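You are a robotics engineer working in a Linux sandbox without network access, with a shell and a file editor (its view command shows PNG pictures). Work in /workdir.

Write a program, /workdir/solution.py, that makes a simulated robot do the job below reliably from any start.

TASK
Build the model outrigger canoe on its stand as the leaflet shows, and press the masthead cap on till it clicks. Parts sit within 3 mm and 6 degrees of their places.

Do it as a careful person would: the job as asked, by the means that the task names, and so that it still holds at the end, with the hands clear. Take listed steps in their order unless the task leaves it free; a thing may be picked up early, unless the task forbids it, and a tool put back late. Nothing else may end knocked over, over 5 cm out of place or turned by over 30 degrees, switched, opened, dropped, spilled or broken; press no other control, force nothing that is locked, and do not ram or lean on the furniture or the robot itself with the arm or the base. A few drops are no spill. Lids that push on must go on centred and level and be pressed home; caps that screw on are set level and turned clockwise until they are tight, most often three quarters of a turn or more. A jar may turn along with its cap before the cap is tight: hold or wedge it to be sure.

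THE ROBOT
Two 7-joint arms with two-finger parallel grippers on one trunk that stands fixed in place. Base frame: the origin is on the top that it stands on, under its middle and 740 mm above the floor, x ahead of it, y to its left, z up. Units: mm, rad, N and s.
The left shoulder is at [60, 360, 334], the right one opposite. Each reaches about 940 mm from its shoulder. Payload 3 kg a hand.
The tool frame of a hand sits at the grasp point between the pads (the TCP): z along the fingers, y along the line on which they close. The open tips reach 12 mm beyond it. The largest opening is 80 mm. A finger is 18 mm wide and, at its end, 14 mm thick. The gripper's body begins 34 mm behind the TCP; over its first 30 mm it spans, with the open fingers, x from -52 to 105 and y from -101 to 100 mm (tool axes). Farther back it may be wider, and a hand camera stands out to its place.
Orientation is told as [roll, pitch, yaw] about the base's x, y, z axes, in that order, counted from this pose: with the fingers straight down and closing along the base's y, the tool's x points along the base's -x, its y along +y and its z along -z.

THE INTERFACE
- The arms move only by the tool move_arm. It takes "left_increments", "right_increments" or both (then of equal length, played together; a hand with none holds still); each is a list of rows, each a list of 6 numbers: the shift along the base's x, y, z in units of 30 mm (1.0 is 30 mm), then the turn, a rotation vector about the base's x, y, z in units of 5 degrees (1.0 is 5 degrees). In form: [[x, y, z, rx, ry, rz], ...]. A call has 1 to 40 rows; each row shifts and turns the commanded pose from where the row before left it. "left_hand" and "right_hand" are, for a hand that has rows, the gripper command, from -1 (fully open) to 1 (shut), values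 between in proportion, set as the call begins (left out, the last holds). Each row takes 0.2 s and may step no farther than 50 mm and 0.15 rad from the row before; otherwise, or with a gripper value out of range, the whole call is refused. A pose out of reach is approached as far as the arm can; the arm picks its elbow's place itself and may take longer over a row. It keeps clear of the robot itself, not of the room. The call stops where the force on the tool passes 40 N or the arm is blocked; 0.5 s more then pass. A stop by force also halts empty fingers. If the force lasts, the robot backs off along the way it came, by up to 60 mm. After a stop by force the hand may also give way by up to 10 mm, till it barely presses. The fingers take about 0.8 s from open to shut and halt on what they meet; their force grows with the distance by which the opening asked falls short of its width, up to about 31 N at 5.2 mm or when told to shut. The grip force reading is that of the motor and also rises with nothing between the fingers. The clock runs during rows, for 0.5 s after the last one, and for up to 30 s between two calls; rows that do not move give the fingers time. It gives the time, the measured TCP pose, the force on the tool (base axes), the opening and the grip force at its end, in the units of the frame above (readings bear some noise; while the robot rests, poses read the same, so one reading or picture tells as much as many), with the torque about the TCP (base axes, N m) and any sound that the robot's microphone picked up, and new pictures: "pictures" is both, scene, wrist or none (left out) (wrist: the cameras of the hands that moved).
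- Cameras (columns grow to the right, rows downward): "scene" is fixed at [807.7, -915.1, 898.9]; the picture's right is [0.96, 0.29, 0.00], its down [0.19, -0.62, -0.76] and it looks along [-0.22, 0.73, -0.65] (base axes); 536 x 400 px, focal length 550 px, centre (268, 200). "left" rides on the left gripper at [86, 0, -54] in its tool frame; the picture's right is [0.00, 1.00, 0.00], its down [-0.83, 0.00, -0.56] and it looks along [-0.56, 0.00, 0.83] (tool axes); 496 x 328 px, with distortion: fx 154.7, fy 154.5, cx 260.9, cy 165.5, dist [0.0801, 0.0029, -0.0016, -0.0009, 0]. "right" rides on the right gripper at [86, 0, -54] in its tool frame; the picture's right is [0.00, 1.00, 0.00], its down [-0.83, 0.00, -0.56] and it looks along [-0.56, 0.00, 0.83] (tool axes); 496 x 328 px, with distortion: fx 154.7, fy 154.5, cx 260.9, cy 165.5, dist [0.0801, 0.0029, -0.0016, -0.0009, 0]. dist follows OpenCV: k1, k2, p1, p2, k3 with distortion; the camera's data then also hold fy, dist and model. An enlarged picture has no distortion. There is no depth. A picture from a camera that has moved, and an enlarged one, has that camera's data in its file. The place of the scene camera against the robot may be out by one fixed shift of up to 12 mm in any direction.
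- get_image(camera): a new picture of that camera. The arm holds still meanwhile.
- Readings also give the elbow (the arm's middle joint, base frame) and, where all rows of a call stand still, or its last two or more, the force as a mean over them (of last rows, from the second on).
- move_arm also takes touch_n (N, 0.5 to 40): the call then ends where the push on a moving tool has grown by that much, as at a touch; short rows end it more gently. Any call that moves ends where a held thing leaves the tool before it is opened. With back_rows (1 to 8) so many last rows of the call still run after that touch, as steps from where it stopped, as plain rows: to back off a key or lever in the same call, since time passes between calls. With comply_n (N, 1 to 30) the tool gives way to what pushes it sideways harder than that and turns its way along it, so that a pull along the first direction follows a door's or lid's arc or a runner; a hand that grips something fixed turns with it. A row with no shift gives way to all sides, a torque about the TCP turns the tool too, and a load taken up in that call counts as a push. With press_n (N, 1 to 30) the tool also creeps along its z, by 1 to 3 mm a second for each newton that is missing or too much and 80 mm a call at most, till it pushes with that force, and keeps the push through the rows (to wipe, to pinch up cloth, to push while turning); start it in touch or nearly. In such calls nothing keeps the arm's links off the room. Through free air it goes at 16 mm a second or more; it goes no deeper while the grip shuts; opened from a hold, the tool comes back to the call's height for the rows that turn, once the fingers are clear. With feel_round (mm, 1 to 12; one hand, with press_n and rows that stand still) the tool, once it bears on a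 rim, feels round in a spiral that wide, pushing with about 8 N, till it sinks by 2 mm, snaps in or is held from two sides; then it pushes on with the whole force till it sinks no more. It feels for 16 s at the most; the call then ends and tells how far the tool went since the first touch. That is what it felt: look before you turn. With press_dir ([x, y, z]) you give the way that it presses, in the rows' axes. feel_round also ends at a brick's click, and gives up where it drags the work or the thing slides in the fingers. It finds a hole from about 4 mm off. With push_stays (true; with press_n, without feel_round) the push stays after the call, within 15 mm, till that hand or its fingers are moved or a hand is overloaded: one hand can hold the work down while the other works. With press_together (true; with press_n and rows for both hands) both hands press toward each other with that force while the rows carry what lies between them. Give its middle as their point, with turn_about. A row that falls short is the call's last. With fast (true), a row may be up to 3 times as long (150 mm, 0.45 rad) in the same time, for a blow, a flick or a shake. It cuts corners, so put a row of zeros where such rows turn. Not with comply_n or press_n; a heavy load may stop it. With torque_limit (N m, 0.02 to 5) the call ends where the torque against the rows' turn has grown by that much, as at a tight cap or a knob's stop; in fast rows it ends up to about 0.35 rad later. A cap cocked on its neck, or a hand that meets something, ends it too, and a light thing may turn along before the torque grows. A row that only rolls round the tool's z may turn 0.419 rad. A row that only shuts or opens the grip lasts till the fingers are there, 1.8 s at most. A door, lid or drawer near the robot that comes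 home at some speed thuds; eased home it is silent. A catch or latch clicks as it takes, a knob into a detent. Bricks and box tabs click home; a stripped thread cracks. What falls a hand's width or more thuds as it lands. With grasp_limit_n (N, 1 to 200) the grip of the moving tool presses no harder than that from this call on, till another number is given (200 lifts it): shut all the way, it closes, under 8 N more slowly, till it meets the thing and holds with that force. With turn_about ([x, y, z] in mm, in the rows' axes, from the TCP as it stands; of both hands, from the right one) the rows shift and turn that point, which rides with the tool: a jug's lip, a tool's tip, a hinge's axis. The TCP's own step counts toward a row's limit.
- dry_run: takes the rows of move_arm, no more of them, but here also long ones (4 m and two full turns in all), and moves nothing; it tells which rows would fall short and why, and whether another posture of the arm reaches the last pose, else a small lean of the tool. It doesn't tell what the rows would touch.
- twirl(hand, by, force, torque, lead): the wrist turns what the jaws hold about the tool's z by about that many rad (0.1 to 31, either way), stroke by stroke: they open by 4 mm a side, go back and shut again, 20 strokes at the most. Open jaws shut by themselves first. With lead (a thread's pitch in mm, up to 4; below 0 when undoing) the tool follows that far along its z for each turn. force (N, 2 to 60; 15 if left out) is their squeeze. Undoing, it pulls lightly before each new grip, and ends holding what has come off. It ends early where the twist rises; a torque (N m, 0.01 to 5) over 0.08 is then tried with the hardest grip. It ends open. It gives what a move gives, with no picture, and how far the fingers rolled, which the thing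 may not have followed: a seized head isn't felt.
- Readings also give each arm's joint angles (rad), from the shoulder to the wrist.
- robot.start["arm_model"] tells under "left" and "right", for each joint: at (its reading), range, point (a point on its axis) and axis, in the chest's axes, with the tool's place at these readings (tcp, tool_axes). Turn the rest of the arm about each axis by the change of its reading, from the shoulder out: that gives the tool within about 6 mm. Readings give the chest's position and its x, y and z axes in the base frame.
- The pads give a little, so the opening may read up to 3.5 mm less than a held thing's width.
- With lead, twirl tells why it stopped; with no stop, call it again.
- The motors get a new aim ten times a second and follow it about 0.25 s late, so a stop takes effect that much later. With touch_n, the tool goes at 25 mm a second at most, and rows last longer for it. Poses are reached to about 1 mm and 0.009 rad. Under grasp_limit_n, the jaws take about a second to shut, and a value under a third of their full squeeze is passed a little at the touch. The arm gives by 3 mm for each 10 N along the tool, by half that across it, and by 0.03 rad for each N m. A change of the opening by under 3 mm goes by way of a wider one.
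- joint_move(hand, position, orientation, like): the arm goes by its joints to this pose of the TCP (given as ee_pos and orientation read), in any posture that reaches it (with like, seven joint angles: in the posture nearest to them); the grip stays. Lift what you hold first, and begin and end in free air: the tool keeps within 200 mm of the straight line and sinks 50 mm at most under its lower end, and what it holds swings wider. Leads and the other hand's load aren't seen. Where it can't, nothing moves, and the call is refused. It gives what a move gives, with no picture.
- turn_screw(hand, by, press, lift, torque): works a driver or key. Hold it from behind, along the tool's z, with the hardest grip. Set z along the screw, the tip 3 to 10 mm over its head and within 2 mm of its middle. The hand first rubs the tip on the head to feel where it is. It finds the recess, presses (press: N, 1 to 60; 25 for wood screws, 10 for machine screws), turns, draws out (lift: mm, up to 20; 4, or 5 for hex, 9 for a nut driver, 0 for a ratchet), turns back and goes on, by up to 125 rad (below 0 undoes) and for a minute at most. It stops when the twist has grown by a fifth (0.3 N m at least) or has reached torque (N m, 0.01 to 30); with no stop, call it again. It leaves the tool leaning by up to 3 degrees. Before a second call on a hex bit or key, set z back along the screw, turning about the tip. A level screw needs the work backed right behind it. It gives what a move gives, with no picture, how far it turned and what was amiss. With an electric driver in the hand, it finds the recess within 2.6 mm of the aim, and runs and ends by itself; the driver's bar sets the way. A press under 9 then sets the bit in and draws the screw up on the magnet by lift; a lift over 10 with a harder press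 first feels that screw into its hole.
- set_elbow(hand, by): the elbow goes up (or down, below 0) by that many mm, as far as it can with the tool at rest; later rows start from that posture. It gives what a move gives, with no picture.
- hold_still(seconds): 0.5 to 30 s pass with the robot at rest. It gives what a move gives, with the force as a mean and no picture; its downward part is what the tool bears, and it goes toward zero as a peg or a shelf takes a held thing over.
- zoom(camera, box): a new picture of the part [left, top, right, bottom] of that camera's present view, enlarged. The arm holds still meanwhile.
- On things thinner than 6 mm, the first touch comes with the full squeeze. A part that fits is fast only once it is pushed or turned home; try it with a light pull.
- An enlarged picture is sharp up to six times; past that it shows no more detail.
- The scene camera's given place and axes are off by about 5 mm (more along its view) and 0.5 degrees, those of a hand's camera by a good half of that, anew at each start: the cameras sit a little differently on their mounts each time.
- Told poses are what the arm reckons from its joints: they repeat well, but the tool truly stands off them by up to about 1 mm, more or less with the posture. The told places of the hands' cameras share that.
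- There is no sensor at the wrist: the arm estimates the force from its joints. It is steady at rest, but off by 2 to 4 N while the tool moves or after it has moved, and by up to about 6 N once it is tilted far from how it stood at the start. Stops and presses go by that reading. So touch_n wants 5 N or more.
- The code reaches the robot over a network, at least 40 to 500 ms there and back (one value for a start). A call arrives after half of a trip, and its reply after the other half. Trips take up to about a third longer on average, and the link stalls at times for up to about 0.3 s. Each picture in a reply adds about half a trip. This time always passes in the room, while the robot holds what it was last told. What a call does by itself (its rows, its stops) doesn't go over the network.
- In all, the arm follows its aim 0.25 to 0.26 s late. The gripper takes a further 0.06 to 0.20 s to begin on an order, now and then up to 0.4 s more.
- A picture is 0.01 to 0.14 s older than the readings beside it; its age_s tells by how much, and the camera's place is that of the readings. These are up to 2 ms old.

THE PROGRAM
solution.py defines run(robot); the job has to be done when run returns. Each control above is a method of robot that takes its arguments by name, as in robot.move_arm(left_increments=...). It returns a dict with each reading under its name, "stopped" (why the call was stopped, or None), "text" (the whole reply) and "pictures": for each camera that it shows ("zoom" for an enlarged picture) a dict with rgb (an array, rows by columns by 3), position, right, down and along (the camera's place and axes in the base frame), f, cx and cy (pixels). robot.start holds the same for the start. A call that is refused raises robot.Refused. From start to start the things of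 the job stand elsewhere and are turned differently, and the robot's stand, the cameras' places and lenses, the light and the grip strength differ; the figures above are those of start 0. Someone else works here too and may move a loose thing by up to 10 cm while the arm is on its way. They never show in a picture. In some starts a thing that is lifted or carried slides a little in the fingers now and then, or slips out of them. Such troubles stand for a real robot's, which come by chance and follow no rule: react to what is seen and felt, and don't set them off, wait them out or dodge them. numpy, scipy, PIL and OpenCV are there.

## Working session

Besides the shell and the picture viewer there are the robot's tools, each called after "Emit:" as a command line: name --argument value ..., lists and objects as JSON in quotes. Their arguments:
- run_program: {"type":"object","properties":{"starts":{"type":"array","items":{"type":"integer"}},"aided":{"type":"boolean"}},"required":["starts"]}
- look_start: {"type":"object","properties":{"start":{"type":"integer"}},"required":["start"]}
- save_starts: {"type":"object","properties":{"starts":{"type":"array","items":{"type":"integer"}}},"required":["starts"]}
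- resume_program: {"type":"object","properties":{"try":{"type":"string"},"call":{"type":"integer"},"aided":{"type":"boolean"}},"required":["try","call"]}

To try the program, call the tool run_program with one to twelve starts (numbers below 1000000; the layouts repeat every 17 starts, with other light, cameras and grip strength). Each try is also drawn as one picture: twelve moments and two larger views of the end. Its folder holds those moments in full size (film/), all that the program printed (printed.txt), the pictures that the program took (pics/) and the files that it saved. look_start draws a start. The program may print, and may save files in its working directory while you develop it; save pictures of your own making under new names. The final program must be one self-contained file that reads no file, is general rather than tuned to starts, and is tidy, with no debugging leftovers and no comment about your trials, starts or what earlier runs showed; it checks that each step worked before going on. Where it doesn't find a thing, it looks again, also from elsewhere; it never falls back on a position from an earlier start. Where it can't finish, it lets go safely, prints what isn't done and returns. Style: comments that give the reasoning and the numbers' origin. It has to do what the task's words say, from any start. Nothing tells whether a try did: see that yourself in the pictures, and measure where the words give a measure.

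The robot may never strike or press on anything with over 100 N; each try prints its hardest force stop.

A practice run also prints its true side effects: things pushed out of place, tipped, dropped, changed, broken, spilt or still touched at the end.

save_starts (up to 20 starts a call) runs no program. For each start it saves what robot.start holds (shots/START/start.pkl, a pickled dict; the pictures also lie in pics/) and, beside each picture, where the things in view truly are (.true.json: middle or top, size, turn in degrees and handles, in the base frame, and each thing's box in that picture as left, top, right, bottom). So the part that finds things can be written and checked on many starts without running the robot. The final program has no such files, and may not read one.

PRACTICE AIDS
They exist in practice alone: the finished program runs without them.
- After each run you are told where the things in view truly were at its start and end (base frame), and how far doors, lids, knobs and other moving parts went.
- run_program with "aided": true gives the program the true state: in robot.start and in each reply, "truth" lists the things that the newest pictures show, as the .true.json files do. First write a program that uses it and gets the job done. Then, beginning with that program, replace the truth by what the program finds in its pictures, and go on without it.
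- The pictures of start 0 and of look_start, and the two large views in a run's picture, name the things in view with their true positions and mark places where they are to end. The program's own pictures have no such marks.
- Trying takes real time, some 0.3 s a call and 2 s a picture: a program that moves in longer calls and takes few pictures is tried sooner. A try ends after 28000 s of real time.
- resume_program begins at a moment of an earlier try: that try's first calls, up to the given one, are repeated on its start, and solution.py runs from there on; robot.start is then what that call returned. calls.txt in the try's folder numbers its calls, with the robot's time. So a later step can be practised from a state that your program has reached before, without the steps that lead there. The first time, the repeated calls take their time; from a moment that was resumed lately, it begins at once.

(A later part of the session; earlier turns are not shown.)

```bash
cd /workdir; ls; wc -l src/*; cat build.sh; cat dev/final.py | head -60
```

```text
build.sh
dev
pics
runs
shots
solution.py
src
start0
tab.py
     9 src/05_head.py
   234 src/10_geometry.py
   140 src/20_kit.py
   171 src/22_parts.py
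    40 src/25_colour.py
   289 src/30_vision.py
   178 src/35_search.py
    79 src/40_room.py
   164 src/45_chain.py
   166 src/50_arm.py
   123 src/55_plan.py
   310 src/60_bench.py
   160 src/65_carry.py
   431 src/70_build.py
  2494 total
#!/bin/sh
# development build: with logging hooks
cd /workdir; cat dev/hooks.py src/*.py > dev/core.py; cp dev/core.py solution.py; python3 -c "import sys; sys.path.insert(0,'dev'); import core"
# makes the tidy solution.py from src/
import glob,re,ast,builtins,collections
s=''.join(open(f).read() for f in sorted(glob.glob('/workdir/src/*.py')))
out=[l for l in s.split('\n') if not re.match(r'\s*(if .*: )?(log|dump|log_reply)\(',l)]
s='\n'.join(out).rstrip()+'\n'
assert not re.search(r'(?<![\w.])(log|dump|usage|log_reply)\((?![RG]/)',s), re.findall(r'.*(?<![\w.])(?:log|dump|usage)\(.*',s)
t=ast.parse(s)
# crude lint: names that are stored but never read, and read but never stored
for f in ast.walk(t):
    if isinstance(f,ast.FunctionDef):
        st={n.id for n in ast.walk(f) if isinstance(n,ast.Name) and isinstance(n.ctx,ast.Store)}|{a.arg for a in f.args.args}
        ld={n.id for n in ast.walk(f) if isinstance(n,ast.Name) and isinstance(n.ctx,ast.Load)}
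        for n in st-ld-{'_','self'}: print('unused',f.name,n)
defs={n.id for n in ast.walk(t) if isinstance(n,ast.Name) and isinstance(n.ctx,ast.Store)}|{n.name for n in ast.walk(t) if isinstance(n,(ast.FunctionDef,ast.ClassDef))}|{n.arg for n in ast.walk(t) if isinstance(n,ast.arg)}|{(n.asname or n.name) for n in ast.walk(t) if isinstance(n,ast.alias)}|{n.name for n in ast.walk(t) if isinstance(n,ast.ExceptHandler)}
loads={n.id for n in ast.walk(t) if isinstance(n,ast.Name) and isinstance(n.ctx,ast.Load)}
attrs={n.attr for n in ast.walk(t) if isinstance(n,ast.Attribute) and isinstance(n.ctx,ast.Load)}
print('undefined',loads-defs-set(dir(builtins)))
print('never read',defs-loads-attrs-{'_','__init__','run'},{n.attr for n in ast.walk(t) if isinstance(n,ast.Attribute) and isinstance(n.ctx,ast.Store)}-attrs)
print('long',[(i+1,len(l)) for i,l in enumerate(out) if len(l)>110], len(out),'lines')
open('/workdir/solution.py','w').write(s)
```

```bash
cd /workdir; cat src/22_parts.py
```

```text
# ----------------------------------------------------------------------------------------------
# Parts: how each can be gripped, how it can lie, and how it goes into the model.
# ----------------------------------------------------------------------------------------------

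PAD_SIDE = 18.0     # the pads are square
PAD_MIDDLE = 3.0    # so far beyond the TCP, since the tips reach 12 mm beyond it


def turns_about(*axes, centre=(0, 0, 0)):
    """No turn at all, and half turns about these axes."""
    return [np.eye(4)] + [nudge(pose(centre), np.r_[0, 0, 0, 180 * axis]) for axis in axes]


ROUND = [upright((0, 0, 0), yaw) for yaw in range(0, 360, 15)]


# A site for a grip: the closing axis, the box between the pads, a cost for sites that hold less
# firmly, and the rotation vector by which axis and box are turned.
Site = collections.namedtuple("Site", "axis corners cost slant", defaults=(0, (0, 0, 0)))


def box_sites(x, y, z):
    """Across either pair of sides or, where the hand has no room for that, from corner to corner."""
    return [Site(X, box(x, y, z)), Site(Y, box(x, y, z)),
            Site(X, box(np.hypot(x, y) - 0.5, 2, z), 1.5, np.degrees(np.arctan2(y, x)) * Z)]


class Kind:
    """What equal parts have in common.

    paint   the colour to look for
    twins   the turns after which the part is the same as before
    sites   where it can be gripped
    keys    the points that have to meet a peg, hole or slot
    depth   how far it goes down from there to its seat
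    homes   its places in the holders of the board, in the board's frame
    blind   the side from which the hand's camera sees it, or its place, badly, scaled by the cost"""

    def __init__(self, name, shape, paint, twins, sites, keys, depth, homes=(), blind=(0, 0, 0)):
        self.name, self.shape, self.paint, self.twins = name, shape, paint, np.array(twins)
        self.sites, self.keys, self.depth, self.homes = sites, np.array(keys, float), depth, homes
        self.blind, self.is_round = blind, twins is ROUND
        self.lift = max(20, depth) + 4      # frees it from its seat and from the deepest holder

    def twin_of(self, where, near):
        """Of the poses in which a part is the same as at where, the one turned most like near."""
        if self.is_round:
            return pose(where[:3, 3], swing(near[:3, 2], where[:3, 2]) @ near[:3, :3])
        return max(where @ self.twins, key=lambda p: np.sum(p[:3, :3] * near[:3, :3]))

    def squared(self, where):
        """The same pose; but a round part is spun about its axis till its own y is level."""
        if not self.is_round:
            return where
        is_lying = 20 < angle(where[:3, 2], Z) < 160
        heading = np.degrees(np.arctan2(where[1, 2], where[0, 2])) if is_lying else 0
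        return self.twin_of(where, upright((0, 0, 0), heading))

    def grips(self):
        """Tool poses in the part's frame, with the widths between the pads and their costs."""
        ticks = (np.arange(9) - 4) * PAD_SIDE / 9
        pad = np.array([(x, 0, z) for x in ticks for z in ticks])
        poses, widths, costs = [], [], []
        for axis, corners, extra, slant in self.sites:
            frame, middle, size = pose(rotation=turn(slant)), corners.mean(0), np.ptp(corners, axis=0)
            # A pad may overhang a small face, so that the fingertips keep off what lies below.
            spans = [[0] if closing else np.linspace(-s / 2, s / 2, 9) if s > 40
                     else np.arange(-s / 2 - 4, s / 2 + 5.1, 1.5 if s < 25 else 4) if s > 4
                     else np.arange(-s / 2 - 7, s / 2 + 7.1, 1.5)
                     for closing, s in zip(axis, size)]
            spots = np.array(list(itertools.product(*spans)))
            lever = np.linalg.norm((apply(frame, middle + spots) - self.shape.centre_of_mass)[:, :2], axis=1)
            for side, pitch in itertools.product((axis, -axis), np.arange(0, 360, 7.5)):
                along = turn(pitch * axis) @ np.roll(axis, 1)
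                axes = np.array([np.cross(side, along), side, along]).T
                # The camera is on the side of the tool's x.
                blindness = max(0.0, apply(frame, axes[:, 0]) @ self.blind)
                inside = np.clip((size / 2 - np.abs(spots[:, None] + pad @ axes.T)) / 2 + 0.5, 0, 1)
                area = inside.prod(2).mean(1) * PAD_SIDE ** 2
                share = area / np.minimum(size, PAD_SIDE)[axis == 0].prod()
                # A pad's side has to lap 4 mm over the face, and its corner 5 mm.
                lap = size / 2 + np.abs(axes[:, ::2]).sum(1) * PAD_SIDE / 2 - np.abs(spots)
                for k in np.flatnonzero((share > 0.35) & (lap[:, axis == 0].min(1) > (4.9 if pitch % 90 else 3.9))):
                    poses.append(frame @ pose(middle + spots[k] - PAD_MIDDLE * axes[:, 2], axes))
                    widths.append(size @ axis)
                    costs.append(extra + blindness + 3 * (1 - min(share[k], 1)) ** 2 + lever[k] / 60)
        return np.array(poses), np.array(widths), np.array(costs)

    def rests(self):
        """The rotations in which it lies still on level ground, the most upright one first."""
        hull = Solid(self.paint, self.shape.corners)
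        normals, centre = hull.planes[:, :3], self.shape.centre_of_mass
        heights = -(normals @ centre + hull.planes[:, 3])
        # Nothing stays balanced with its weight higher up than the hull has on its keel.
        stable = (hull.outside(centre + heights[:, None] * normals) < 1e-3) & (heights < 33)
        downs = []
        for down in normals[stable][np.argsort(heights[stable].round(1) + normals[stable, 2] / 50)]:
            # If a tilt of 8 degrees lowers its weight, a push of 4 degrees topples it.
            tilted = unit(lathe([(2 * np.tan(np.radians(8)), 1)])) @ swing(Z, down).T
            level, *tipped = ((hull.points - centre) @ np.vstack([down, tilted]).T).max(0)
            is_new = all(angle(self.twins[:, :3, :3] @ down, other).min() > 20 for other in downs)
            if is_new and min(tipped) > level - 0.01:
                downs.append(down)
        return [self.squared(pose(rotation=swing(down, -Z)))[:3, :3]
                for down in sorted(downs, key=lambda down: down[2])]

    def lays(self):
        """Sets of poses in which it may be let go on level ground, the most upright ones first."""
        def height(tilt):
            return apply(self.shape.resting(turn(tilt) @ self.rests[0]), self.shape.centre_of_mass)[2]

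        # So near the ground the hand turns a part by 90 degrees at most. But one that would take 18
        # degrees to topple rights itself from 11, and softly, if its weight sinks by a few mm only.
        leaning = [turn(11 * axis) @ self.rests[0] for axis in (X, Y, -X, -Y)
                   if height(17 * axis) < height(18 * axis) < height(0 * axis) + 5]
        sets = [self.rests[:1], leaning] + [[rest] for rest in self.rests[1:]]
        return [[self.shape.resting(rotation) for rotation in rotations] for rotations in sets if rotations]


HULL = Kind("hull", hull_shape(), TEAK, turns_about(),
            [Site(Y, box(90, 46, (35, DECK))), Site(X, box((-10.6, 26.6), 4, (45, 53.5)), 1.5)],
            [(-40, 0, 0), (40, 0, 0)], 8, [upright((-120, -60, BOARD_TOP), 90)])
FLOAT = Kind("float", float_shape(), BLUE, turns_about(Z),
             [Site(Y, box(90, 20, (8, 16.7))), Site(X, box((55, 65), 4, (18, DECK)), 0.7),
              Site(Y, box((58, 62), 10, (18, DECK)), 1)],
             [(-25, 0, 0), (25, 0, 0)], 8, [upright((65, y, BOARD_TOP)) for y in (225, 280)])
BOOM = Kind("boom", boom_shape(), PINE, turns_about(Z, X, Y, centre=4.5 * Z),
            [Site(Y, box(90, 14, (0, 9))), Site(Z, box(90, 14, (0, 9)))],
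            [(-80, 0, 0), (80, 0, 0)], 13, [upright((70, y, 19)) for y in (-255, -305)])
SEAT = Kind("seat", seat_shape(), YELLOW, turns_about(Z, X, Y, centre=4.5 * Z),
            box_sites(32, 34, (0, 9)), [(-9, 0, 0), (9, 0, 0)], 9)
BLOCK = Kind("mast block", block_shape(), DARK, turns_about(Z, X, Y, centre=9 * Z),
             box_sites(48, 32, (0, 18)), [(-16, 0, 0), (16, 0, 0)], 12)
RUDDER = Kind("rudder", rudder_shape(), RED, turns_about(),
              [Site(Y, box((-18, 6), 12, (2, 20))), Site(X, box((-18, 6), 12, (5, 20)), 0.7)],
              [(-3, 0, -13), (3, 0, -13)], 13, [upright((-130, -260, 48), 90)], blind=X)
TILLER = Kind("tiller", tiller_shape(), DARK, turns_about(),
              [Site(Y, box(22, 13, (0, 13))), Site(X, box((-11, 48), 6, (1, 7)), 0.7)],
              [(-3, 0, 0), (3, 0, 0)], 18, [upright((130, -178, 19), 90)], blind=-1.5 * X)
MAST = Kind("mast", mast_shape(), PINE, ROUND,
            [Site(Y, box(4, 9.4, (101, 135))), Site(Y, box(4, 9.8, (5, 101)), 1.5)],
            [(0, 0, 0)], 18, [upright((70, 332, BOARD_TOP))])
SAIL_SAG = (-2.2, -3.3, 0)      # its collar has play, so it hangs out of level on post and mast
SAIL = Kind("sail", sail_shape(), CREAM, turns_about(),
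            [Site(X, box(18, 16, (0, 16)), 0.5), Site(Y, box(8, (-8, 14), (4, 12)), 0.5),
             # If it has fallen on its collar: across the yard, or by either bare end of that.
             Site(Y, box((-125, 115), (8, 14), (4.3, 8.3)), 4, 37.3 * Y),
             *[Site(Z, box(x, (9, 13), (3.3, 9.3)), 4, 37.3 * Y) for x in ((118, 125.8), (-138.5, -131))]],
            [(0, 0, 0)], 27, [upright((-115, 245, 112.5), 90) @ pose(rotation=turn(SAIL_SAG))],
            blind=9 * Y)
CAP = Kind("cap", cap_shape(), RED, ROUND, [Site(Y, box(4, 15, (0, 13)))], [(0, 0, 0)], 11)


class Part(Thing):
    def __init__(self, kind):
        super().__init__(kind.name, kind.shape)
        self.kind = kind
        self.views = []             # the close pictures that its pose was taken from
        self.misses = []            # the tool poses from which it could not be picked up
        self.laid = []              # the poses in which it has been laid aside
        self.is_measured = self.was_lifted = self.has_lacked_room = False

    def offset_from(self, where):
        """How far the part is from a pose, in mm and in degrees."""
        off = difference(self.kind.twin_of(where, self.pose), self.pose)
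        return np.linalg.norm(off[:3]), np.linalg.norm(off[3:])
```

```bash
cd /workdir; cat src/65_carry.py
```

```text
# ----------------------------------------------------------------------------------------------
# Handling one part.
# ----------------------------------------------------------------------------------------------

TOUCH = 12.0        # N; the arm's force reading is off by up to 6 N, and this harms no part
HOVER = 14.0        # mm between a carried part and whatever it is to go on or into


class Carry:
    """One part, from the moment the hand comes for it until the hand has let go."""

    def __init__(self, bench, part, plan):
        self.bench, self.part, self.plan, self.arm = bench, part, plan, plan.arm
        self.held = None        # the part's pose in the tool frame, while it is between the pads
        self.gap = None         # the opening that the fingers shut to

    def relief(self):
        return Relief(self.bench.others(self.part))

    def check(self, stopped=None):
        """Follows the part after a move, and passes on why that move was stopped."""
        arm, part = self.arm, self.part
        if stopped:
            arm.settle()
        part.pose = arm.tool @ self.held
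        if arm.gap < self.gap - 2:
            fall = -max(0, self.relief().room(apply(part.pose, part.shape.skin(160)[0]), 0)) * Z
            part.pose, part.is_measured, self.held = shifted(part.pose, fall), False, None
            if arm.gap > 1.5:       # the fingers have caught it by a thinner place
                arm.move(line(arm.aim, shifted(arm.aim, fall), 3), touch_n=TOUCH / 2)
            arm.open(self.plan.width)
            raise Dropped(f"the {part.name} has slipped out of the fingers")
        return stopped

    def move_to(self, tool, step, **options):
        return self.check(self.arm.move(line(self.arm.aim, tool, step), **options))

    def grip(self):
        arm, part, plan, bench = self.arm, self.part, self.plan, self.bench
        part.pose = plan.origin
        part.misses.append(part.pose @ plan.grip)       # till it has been lifted
        if not bench.go(arm, backed(part.pose @ plan.grip), plan.pick_gap):
            raise Trouble(f"there is no way to the {part.name}")
        view = arm.look(around(part.corners, 6))
        fit = Fit([part], [view], bench.others(), slack(part.shape, 1))
        log("ready", fit.score, fit.count, fit.change)
        has_moved = fit.score < GLIMPSED or np.abs(fit.change[:3]).max() > 4
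        fit.undo()
        dump("ready", part, [view], bench)
        if has_moved:
            raise Trouble(f"the {part.name} is no longer where it was")
        Fit([part], part.views + [view], bench.others(), slack(part.shape, 1), search=False)
        part.pose = part.kind.twin_of(part.pose, plan.origin)
        grasp = part.pose @ plan.grip
        stopped = arm.ease_to(grasp, -20 * grasp[:3, 2], touch_n=TOUCH)
        if stopped and np.linalg.norm(difference(grasp, arm.tool)[:3]) > 2:
            log("met", difference(grasp, arm.tool), np.array(arm.reply[arm.side+"_force"]))
            arm.move(line(arm.aim, backed(arm.aim), 5))
            raise Trouble(f"the fingers met something on their way to the {part.name}")
        arm.move([arm.aim] * 4, gap=0)
        log("gripped", arm.gap, plan.width, difference(grasp, arm.tool), np.array(arm.reply[arm.side+"_force"]))
        self.gap = arm.gap
        if not -3.5 < self.gap - plan.width < 2:    # the pads give by up to 3.5 mm
            arm.open(plan.pick_gap)
            raise Trouble(f"the fingers shut to {self.gap:.0f} mm on the {part.name}")
        # The pads centre and square the part; along them it stays as it lay.
        off = difference(grasp, arm.tool) * (1, 0, 1, 0, 1, 0)
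        self.held = inverse(plan.grip @ pose(off[:3], turn(off[3:])))

    def lift(self):
        if self.move_to(shifted(self.arm.aim, self.part.kind.lift * Z), 4):
            raise Trouble(f"the {self.part.name} does not come free")
        self.part.misses, self.part.was_lifted = [], True
        self.look_at_part()

    def look_at_part(self):
        """Measures how the part sits in the hand: it may have slid or swung between the pads."""
        arm, part = self.arm, self.part
        arm.settle()
        self.check()
        if self.held[0, :3] @ unit(part.kind.blind) > 0.5:      # end on, it shows too few edges
            return
        views = [arm.look(around(part.corners, 5))]
        if part.kind in (MAST, SAIL):       # their keys are small beside the whole
            views.append(arm.look(around(apply(part.pose, part.kind.keys), 25)))
        fits = []
        # A slide along the line of sight hardly shows, so the longer one is the better it has to fit.
        for mm, handicap in ((1, 0), (1, 0.03), (4, 0.1), (9, 0.12)):
            spread = (mm, 0.4, mm, 0.7, 2.5 * mm, 0.7 * np.sqrt(mm))
            fit = Fit([part], views, self.bench.others(), spread, arm.tool @ pose(PAD_MIDDLE * Z),
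                      search=handicap > 0)
            if mm == 1 or fit.score > SEEN:
                fits.append((fit.score - handicap, fit.count, part.pose))
            if not handicap or fit.score - handicap > fits[0][0]: log("in hand", mm, fit.score, fit.count, fit.change, arm.gap)
            fit.undo()
            if fit.score > CERTAIN:
                break
        score, count, where = max(fits, key=lambda fit: fit[0])
        dump("hand", part, views, self.bench)
        if score >= GLIMPSED:
            part.pose, self.held = where, inverse(arm.tool) @ where
        elif count > 25:        # with fewer points in sight, a poor score tells nothing
            raise Trouble(f"the {part.name} does not sit squarely between the pads")

    def tool_for(self, goal):
        """The tool pose that brings the part to goal, turned as it was planned."""
        return self.part.kind.twin_of(goal, self.plan.goal) @ inverse(self.held)

    def travel(self, *legs):
        stopped = self.check(self.arm.move(with_pauses(*legs)))
        if stopped:
            raise Trouble(f"carrying the {self.part.name} was stopped: {stopped}")

    def cross_to(self, tool):
        """Goes all the way to a pose but for the legs that lead down to it, and gives those."""
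        way = self.arm.way_to(tool, self.relief(), laden_skin(self.part.shape, self.held))
        if way is None:
            raise Trouble(f"there is no way to carry the {self.part.name}")
        self.travel(*way.up, way.across)
        return way.down

    def bring_over(self, goal, height):
        """Carries the part to a height over goal, and makes sure that the hand has room there."""
        self.cross_to(shifted(self.tool_for(goal), height * Z))
        self.look_at_part()
        tool = self.tool_for(goal)
        hand = np.vstack([finger_skin(self.plan.width), PALM_SKIN])
        if self.relief().room(apply(tool, hand), 0) < -1.5:
            raise Trouble(f"the {self.part.name} has slid so far that the hand would not fit")
        if self.move_to(shifted(tool, height * Z), 10):
            raise Trouble(f"the {self.part.name} met something on its way down")

    def set_down(self, tool):
        """Lowers the part to where it should bear, and 1 mm more for the error in that."""
        under_tips = self.relief().room(apply(tool, finger_skin(self.plan.width)), FINGER_MARGIN)
        if not self.check(self.arm.ease_to(shifted(tool, 8 * Z), 8 * Z, touch_n=TOUCH)):
            self.move_to(shifted(self.arm.aim, -(8 + np.clip(under_tips, -1, 1)) * Z), 1.5, touch_n=TOUCH)
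        self.let_go()

    def put_back(self):
        tool = self.plan.origin @ inverse(self.held)
        if np.linalg.norm((tool - self.arm.tool)[:2, 3]) > 3:
            self.travel(*self.cross_to(shifted(tool, 30 * Z)))
            self.check(self.arm.ease_to(shifted(tool, 22 * Z), 8 * Z, touch_n=TOUCH))
        self.set_down(tool)

    def put_down(self):
        lowest = self.part.corners[:, 2].min()
        self.move_to(shifted(self.arm.aim, -lowest * Z), 3, touch_n=TOUCH / 2)
        self.let_go()

    def let_go(self):
        """Takes the push off first, lest the hand spring down as the fingers open."""
        arm = self.arm
        self.move_to(shifted(arm.aim, max(0, (arm.tool - arm.aim)[2, 3] - 1) * Z), 3)
        arm.open(self.plan.width + LEAST_PLAY)
        self.held = None
        arm.move(line(arm.aim, backed(arm.aim), 5), gap=self.plan.put_gap)
```

```bash
cd /workdir; cat src/70_build.py
```

```text
# ----------------------------------------------------------------------------------------------
# Building.
# ----------------------------------------------------------------------------------------------

LIMIT_MM, LIMIT_DEGREES = 2.5, 4.5      # the task's 3 mm and 6 degrees, less the error in measuring


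class Place:
    """Where a part belongs: on the parts in some other places, or on the stand.

    Its play lets it rock and twist there, and its weight makes it sag (all in degrees)."""

    def __init__(self, kind, bearers, position, yaw=0, rock=0.05, twist=0.5, sag=(0, 0, 0)):
        self.kind, self.bearers, self.on_bearer = kind, bearers, upright(position, yaw)
        self.play, self.sag = (0.5, 0.5, 0.25, rock, rock, twist), pose(rotation=turn(sag))
        self.on_stand = bearers[0].on_stand @ self.on_bearer if bearers else self.on_bearer
        self.part, self.tries = None, 0


def leaflet_places():
    """The places in the leaflet's order. Its first step is the stand, which is set up already."""
    hull = Place(HULL, [], (0, 0, 0))
    floats = [Place(FLOAT, [], (0, y, 0), rock=0.3) for y in (-80, 80)]
    booms = [Place(BOOM, [hull, *floats], (x, 0, DECK), 90) for x in (60, -60)]
    seat = Place(SEAT, [hull], (-99, 0, DECK), twist=1.5)
    block = Place(BLOCK, [hull], (8, 0, DECK), twist=1)
    rudder = Place(RUDDER, [hull], (-153, 0, DECK), rock=1.5, twist=2.5, sag=(0, -2, 0))
    tiller = Place(TILLER, [rudder], (0, 0, 20), rock=1, twist=2.5, sag=(0, 3, 0))
    mast = Place(MAST, [block], (0, 0, 0), rock=1.5, sag=(-1, -1.3, 0))
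    sail = Place(SAIL, [mast], (0, 0, 135), rock=1.5, twist=2.5, sag=SAIL_SAG)
    cap = Place(CAP, [mast], (0, 0, 162 - CAP.depth), rock=1)
    return [hull, *floats, *booms, seat, block, rudder, tiller, mast, sail, cap]


class Builder(Bench):
    TRIES = 8       # for each place

    def __init__(self, robot):
        super().__init__(robot)
        self.places = leaflet_places()
        self.carry = None

    # Knowing the model.

    def model(self):
        return [place.part for place in self.places if place.part]

    def loose(self):
        return [part for part in self.parts if part not in self.model()]

    def to_come(self, raised=0):
        """The finished model as it will stand, or so many mm higher."""
        return [Thing("", place.kind.shape, shifted(self.stand.pose @ place.on_stand, raised * Z))
                for place in self.places]

    def stack(self, place):
        """The part in a place, and all that it bears."""
        return [place.part] + [part for rider in self.places if rider.part and rider.bearers[:1] == [place]
                               for part in self.stack(rider)]

    def goal(self, place):
        """The pose of a seated part, from where its bearers are seen to be."""
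        if not place.bearers:
            return self.stand.pose @ place.on_bearer
        first, *floats = [bearer.part for bearer in place.bearers]
        base = first.kind.twin_of(first.pose, self.stand.pose)
        goal = base @ place.on_bearer
        if floats:      # a boom has to meet their pins too: share out the misfit
            pins = [goal[:3, 3]] + [apply(FLOAT.twin_of(part.pose, base), place.on_bearer[:3, 3])
                                    for part in floats]
            goal = pose(np.average(pins, 0, (2, 1, 1)),
                        swing(goal[:3, 0], pins[2] - pins[1]) @ goal[:3, :3])
        return goal

    def fit_model(self, views, centre):
        """The arms are true to about 1 mm only, so the model is measured anew from each posture."""
        firm = [self.stand] + [part for part in self.model() if part.kind not in (MAST, SAIL, CAP)]
        fit = Fit(firm, views, self.others(), (1.2, 1.2, 0.5, 0.05, 0.05, 0.3), pose(centre))
        log("model", fit.score, fit.count, fit.change)
        if fit.score < GLIMPSED:
            fit.undo()
        return fit.score >= GLIMPSED

    def follow_board(self, views):
        """Finds the board again after a push, with all that is on it."""
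        load = [part for part in self.parts if part.pose is not None and part.corners[:, 2].min() > 9]
        fit = Fit([self.board, self.stand] + load, views, self.others(), 10 * FLAT)
        log("followed", fit.score, fit.count, fit.change)
        if fit.score < GLIMPSED:
            fit.undo()
            raise Trouble("the model is not where it was")

    def fit_seated(self, place, views):
        """Measures a part within the play that it has in its place."""
        fit = Fit(self.stack(place), views, self.others(), place.play, place.part.pose)
        log("seated", place.part.name, fit.score, fit.count, fit.change)
        if fit.score < GLIMPSED:
            fit.undo()

    def fit_bearers(self, place, views):
        self.fit_model(views, self.goal(place)[:3, 3])
        for bearer in place.bearers:
            self.fit_seated(bearer, views)

    def has_clicked(self):
        """The cap snaps as it takes, and pops if it comes loose again."""
        return [sound for sound in self.sounds if sound in ("snap", "click", "pop")][-1:] not in ([], ["pop"])

    def sits_well(self, part, place):
        mm, degrees = part.offset_from(self.goal(place) @ place.sag)
        log("sits", part.name, mm, degrees, difference(part.kind.twin_of(self.goal(place), part.pose), part.pose))
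        return mm < LIMIT_MM and degrees < LIMIT_DEGREES and (part.kind is not CAP or self.has_clicked())

    def accept(self, part, place):
        """Counts a part that has just been located as built in, if it sits well in the place."""
        if part.offset_from(self.goal(place))[0] > 40:
            return False
        self.fit_bearers(place, part.views)
        if not self.sits_well(part, place):
            return False
        place.part, part.pose = part, part.kind.twin_of(self.goal(place) @ place.sag, part.pose)
        self.fit_seated(place, part.views)
        return True

    def looks_right(self, place, evidence):
        """A half hidden part fits the pictures in several poses; one of the best has to sit well."""
        part, before = place.part, place.part.pose
        fits = [(choose(part, [guess], evidence, 1, is_bare=False), self.sits_well(part, place))
                for guess in (before, self.goal(place) @ place.sag)]
        log("review", part.name, fits)
        part.pose = before
        return any(sits_well and score > max(GLIMPSED, max(fits)[0] - 0.03) for score, sits_well in fits)

    def review(self):
        """Looks the model over from two sides, and gives the places whose parts look amiss."""
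        views = [arm.look(around(part.corners, 30)) for arm in self.go_round(self.stand)
                 for part in self.model() if part.kind in (HULL, BLOCK, RUDDER, SAIL, CAP)]
        if not self.fit_model(views, self.stand.middle):
            self.follow_board(views)
        amiss = []
        for place in filter(lambda place: place.part, self.places):
            self.fit_seated(place, views)
            if not self.looks_right(place, Evidence(views, self.others(place.part))):
                amiss.append(place)
        dump("review", self.stand, views, self)
        return amiss

    # Putting a part in.

    def plan(self, part, goals, obstacles=None):
        """The last step in boldness is kept for when things turn out otherwise than planned."""
        for boldness in range(2 if part.has_lacked_room else 1):
            for arm in self.by_nearness(part.middle):
                plan = Plan(arm, arm.chains[boldness], part, goals, obstacles or self.others(part))
                if plan.found:
                    return plan
        return None

    def take(self, part, plan):
        self.carry = Carry(self, part, plan)
        self.carry.grip()
        return self.carry

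    def look_at_place(self, carry, place):
        """The part in the hand hides its own place, so the hand steps aside, to either side."""
        arm, hover, views = carry.arm, carry.arm.aim, []
        keys = apply(self.goal(place), place.kind.keys + place.kind.depth * Z)
        region = around(keys, {HULL: 110, FLOAT: 50}.get(place.kind, 32))
        relief, skin = carry.relief(), laden_skin(carry.part.shape, carry.held)
        stops, rise = [], 0
        for side in (28, -28):
            aside = shifted(hover, side * unit(hover[:3, 1] * (1, 1, 0)))
            need = -relief.room(apply(np.array(line(hover, aside, 7)), skin), 4).min()
            if need < 20:
                stops, rise = stops + [aside], max(rise, need)
        for stop in [shifted(aside, rise * Z) for aside in stops] + [hover]:
            path = line(arm.aim, shifted(hover, rise * Z), 14) + line(shifted(hover, rise * Z), stop, 14)
            if carry.check(arm.move(path)):
                raise Trouble(f"the {carry.part.name} met something over its place")
            arm.settle()
            carry.check()
            views.append(arm.look(region, carry.part))
        held, carry.part.pose = carry.part.pose, None       # each view knows where it was then
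        self.fit_bearers(place, views)
        dump("mate", place.bearers[0].part if place.bearers else self.stand, views, self)
        carry.part.pose = held

    def press_home(self, carry, goal, may_feel):
        """Lowers the part into its seat from where it is. Tells whether it got there."""
        arm, part = carry.arm, carry.part
        seat, way = carry.tool_for(goal), goal[:3, 2]

        def height():
            return (arm.tool - seat)[:3, 3] @ way

        # Aiming 3 mm too deep presses it home with about 7 N.
        carry.move_to(shifted(arm.aim, -(height() + 3) * way), 1.5, touch_n=TOUCH)
        log("down", (arm.tool - seat)[:3, 3], np.array(arm.reply[arm.side+"_force"]))
        if may_feel and height() > 2:
            carry.check(arm.move([arm.aim] * 3, press_n=TOUCH, press_dir=(-way).tolist(), feel_round=4))
            log("felt", (arm.tool - seat)[:3, 3], np.array(arm.reply[arm.side+"_force"]))
        if part.kind is CAP:
            # Each further mm adds about 2 N. Pressing on hard after the click would spring the cap.
            for _ in range(10):
                if not self.has_clicked() and abs(height()) < 4:
                    carry.move_to(shifted(arm.aim, -way), 1)
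                    log("cap", (arm.tool - seat)[:3, 3], np.array(arm.reply[arm.side+"_force"]))
            return self.has_clicked()
        carry.look_at_part()
        keys = part.kind.keys
        proud = (apply(part.kind.twin_of(part.pose, goal), keys) - apply(goal, keys)) @ way
        log("proud", proud, part.offset_from(goal))
        # Once the sail is most of the way on, it is better let go than pulled off again.
        return -4 < proud.min() and proud.max() < (8 if part.kind is SAIL else 2)

    def insert(self, carry, place):
        depth, on_mast = place.kind.depth, place.kind in (SAIL, CAP)
        carry.bring_over(self.goal(place), depth + HOVER)
        for attempt in range(5):
            self.look_at_place(carry, place)
            carry.look_at_part()
            goal = self.goal(place)
            seat, way = carry.tool_for(goal), goal[:3, 2]
            if attempt and on_mast:
                # The mast rocks away from a part that feels round on it. So each further try aims
                # off to another side, by about as much as the masthead's chamfer takes up.
                seat = shifted(seat, 1.2 * turn(90 * attempt * Z) @ X)
            carry.check(carry.arm.ease_to(shifted(seat, (depth + 2) * way), 9 * way, touch_n=TOUCH))
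            if self.press_home(carry, goal, attempt and not on_mast):
                return
            carry.move_to(shifted(carry.arm.tool, (seat - carry.arm.tool)[:3, 3] @ way * way
                                  + (depth + HOVER) * way), 4)
        raise Trouble(f"the {carry.part.name} does not go into its place")

    def put_in(self, part, places):
        twins = part.kind.twins
        plan = self.plan(part, np.concatenate([self.goal(place) @ twins for place in places]))
        if not plan or (plan.cost > AWKWARD and not part.was_lifted and not part.has_lacked_room):
            self.lay_aside(part)
            part.has_lacked_room = True
            raise Trouble(f"no grip on the {part.name} suited its place, so it was laid down anew")
        place = places[plan.goal_index // len(twins)]
        carry = self.take(part, plan)
        carry.lift()
        self.insert(carry, place)
        carry.let_go()
        return place

    def is_started(self, part, place):
        """Whether a part is on its pegs or in its hole, if not yet home or not yet straight."""
        goal = self.goal(place)
        off = difference(goal, part.kind.twin_of(part.pose, goal))
        return (np.hypot(*off[:2]) < 3 and off[2] < part.kind.depth - 2 and np.hypot(*off[3:5]) < 12
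                and (abs(off[5]) < 12 or part.kind is SAIL))

    def set_right(self, part, place):
        """Straightens a part and presses it home. Pulling it off might take its bearers along."""
        goal = self.goal(place)
        goal = shifted(goal, (part.kind.twin_of(part.pose, goal) - goal)[:3, 3] * (1, 1, 0))
        # The fingers slide down past the cap, which is no wider than the sail's collar under it.
        plan = self.plan(part, goal @ part.kind.twins, self.others(part, self.places[-1].part))
        if not plan:
            part.has_lacked_room = True
            raise Trouble(f"the hand has no room to set the {part.name} right")
        plan.goal = plan.origin
        carry = self.take(part, plan)
        seat = carry.tool_for(goal)
        carry.move_to(shifted(seat, (carry.arm.tool - seat)[2, 3] * Z), 1.5, touch_n=TOUCH)
        if not self.press_home(carry, goal, True):
            carry.lift()
            self.insert(carry, place)
        carry.let_go()

    @staticmethod
    def free_spots(part, heights):
        """Three places on the bare board with room for the part and, round it, for the hand."""
        bare, low = (cv2.distanceTransform(np.uint8(free), cv2.DIST_L2, 3)
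                     for free in (np.abs(heights - BOARD_TOP) < 2, heights < 45))
        worth = np.minimum(bare, part.shape.radius + 25) + np.minimum(low, 130) / 5
        for _ in range(3):
            x, y = np.unravel_index(worth.argmax(), worth.shape)
            worth[x - 80:x + 80, y - 80:y + 80] = 0
            yield (*(Relief.CORNER + (x, y)), BOARD_TOP)

    def plan_aside(self, part):
        """A way into the open, as near to upright as the hand can turn the part in one go.

        If it can be done, the part is laid so that some grip will then suit its place."""
        relief = Relief(self.others(part) + self.to_come())
        spots = [upright(spot, yaw) for spot in self.free_spots(part, relief.heights)
                 for yaw in range(0, 360, 30)]
        goals = next(thing.pose for thing in self.to_come() if thing.shape is part.shape) @ part.kind.twins
        laid, first = Part(part.kind), None
        for lays in part.kind.lays:
            poses = np.concatenate([spots @ lay for lay in lays])
            # A part that is too large for any bare spot may lie over a low holder, but no tall one.
            poses = poses[relief.under(apply(poses, part.shape.skin(400)[0]), 8).max(1) < BOARD_TOP + HOVER]
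            for before in part.laid:        # what has not helped once will not help now
                is_near = np.linalg.norm((poses - before)[:, :3, 3], axis=1) < 40
                poses = poses[~is_near | (turn_between(poses, before) > 5)]
            while len(poses) and (plan := self.plan(part, poses)):
                laid.pose, first, poses = plan.goal, first or plan, np.delete(poses, plan.goal_index, 0)
                if self.plan(laid, goals, self.others(part)):
                    return plan
            if first:
                break
            goals = np.concatenate([goals, poses])      # it is a step on, if these can be reached next
        return first

    def lay_aside(self, part):
        plan = self.plan_aside(part)
        if not plan:
            part.has_lacked_room = True
            raise Trouble(f"the hand has no room to grip the {part.name}")
        carry = self.take(part, plan)
        carry.lift()
        carry.bring_over(plan.goal, HOVER + 4)
        carry.set_down(carry.tool_for(plan.goal))
        part.laid.append(plan.goal)

    def fill(self, part, places):
        """Gets a part into one of some places, and sees that it sits well there."""
        self.locate(part)
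        place = min(places, key=lambda place: part.offset_from(self.goal(place)))
        if self.accept(part, place):
            return
        if self.is_started(part, place):
            self.set_right(part, place)
        else:
            place = self.put_in(part, places)
        if part.kind is SAIL:       # let go, it sags on the mast and draws the mast over as far again
            mast = pose(place.bearers[0].part.pose[:3, 3], self.stand.pose[:3, :3]) @ place.sag
            place.bearers[0].part.pose, part.pose = mast, mast @ place.on_bearer @ place.sag
        self.locate(part)
        if not self.accept(part, place):
            raise Trouble(f"the {part.name} does not sit as it should")

    # The whole job.

    def clear_ground(self):
        """Moves the parts that the growing model would put out of reach, while they can be had."""
        for part in self.parts:
            if part.pose is not None and not part.is_measured:      # the holders are out of the way
                turn_at = [place.kind for place in self.places].index(part.kind)
                # The pose is only a guess so far; the 25 mm are to be on the safe side.
                obstacles = [self.board, self.stand] + self.to_come(25)[:turn_at]
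                if not self.plan(part, part.kind.squared(part.pose) @ part.kind.twins, obstacles):
                    log("in the way", part.name)
                    for _ in range(3):
                        with reported():
                            self.locate(part)
                            self.lay_aside(part)
                            break
                        self.free_hands()

    def clear_places(self, places):
        """Lays aside other parts that have come to lie where these places are."""
        taken = Relief([Thing("", place.kind.shape, self.goal(place)) for place in places])

        def is_in_the_way(part):
            return taken.under(apply(part.pose, part.shape.skin(160)[0]), 2).any()

        for part in self.loose():
            if part.kind is not places[0].kind and part.pose is not None and is_in_the_way(part):
                self.locate(part)
                if is_in_the_way(part):
                    self.lay_aside(part)

    def free_hands(self):
        """Puts back what a hand still holds or, failing that, sets it down right where it is."""
        for way_out in (Carry.put_back, Carry.put_down):
            if self.carry and self.carry.held is not None:
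                with reported():
                    way_out(self.carry)

    def reopen(self, places):
        """Marks places as still to be done, unless other parts rest on them."""
        for place in reversed(places):
            if not any(rider.part and place in rider.bearers for rider in self.places):
                place.part = None

    def work_on(self, place):
        places = [p for p in self.places if p.kind is place.kind and not p.part]
        parts = [part for part in self.loose() if part.kind is place.kind]
        # One of two equal parts may lie in the other's way; but what has been lifted is seen through.
        part = next((p for p in parts if p.was_lifted), parts[place.tries // 2 % len(parts)])
        log("=====", part.name, max(arm.reply["clock"] for arm in self.arms), usage())
        try:
            self.clear_places(places)
            self.fill(part, places)
        except Trouble as trouble:
            print(trouble)
            log("TROUBLE", trouble)
            place.tries += 1
            self.free_hands()
            if isinstance(trouble, Dropped):
                self.locate(self.carry.part)
            if isinstance(trouble, Dropped) or place.tries % 3 == 0:     # more may have moved
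                self.reopen(self.review() if self.model() else [])
                self.take_stock(self.loose())

    def build(self):
        """Gives the places that are not done."""
        for _ in range(3):
            while todo := [place for place in self.places if not place.part]:
                if todo[0].tries >= self.TRIES:
                    return todo
                with reported():
                    self.work_on(todo[0])
            amiss = self.review()
            self.reopen(amiss)
            if all(place.part for place in amiss):
                break
        return amiss


def run(robot):
    builder = Builder(robot)
    undone = builder.places
    with reported():
        builder.survey()
        builder.clear_ground()
        undone = builder.build()
    for arm in builder.arms:
        with reported():
            builder.park(arm)
    if undone:
        print("Not done, or not seen to be right:", ", ".join(place.kind.name for place in undone))
    else:
        print("The canoe is built and its cap has clicked.")
    log("END", [place.kind.name for place in undone], builder.sounds, usage())
```

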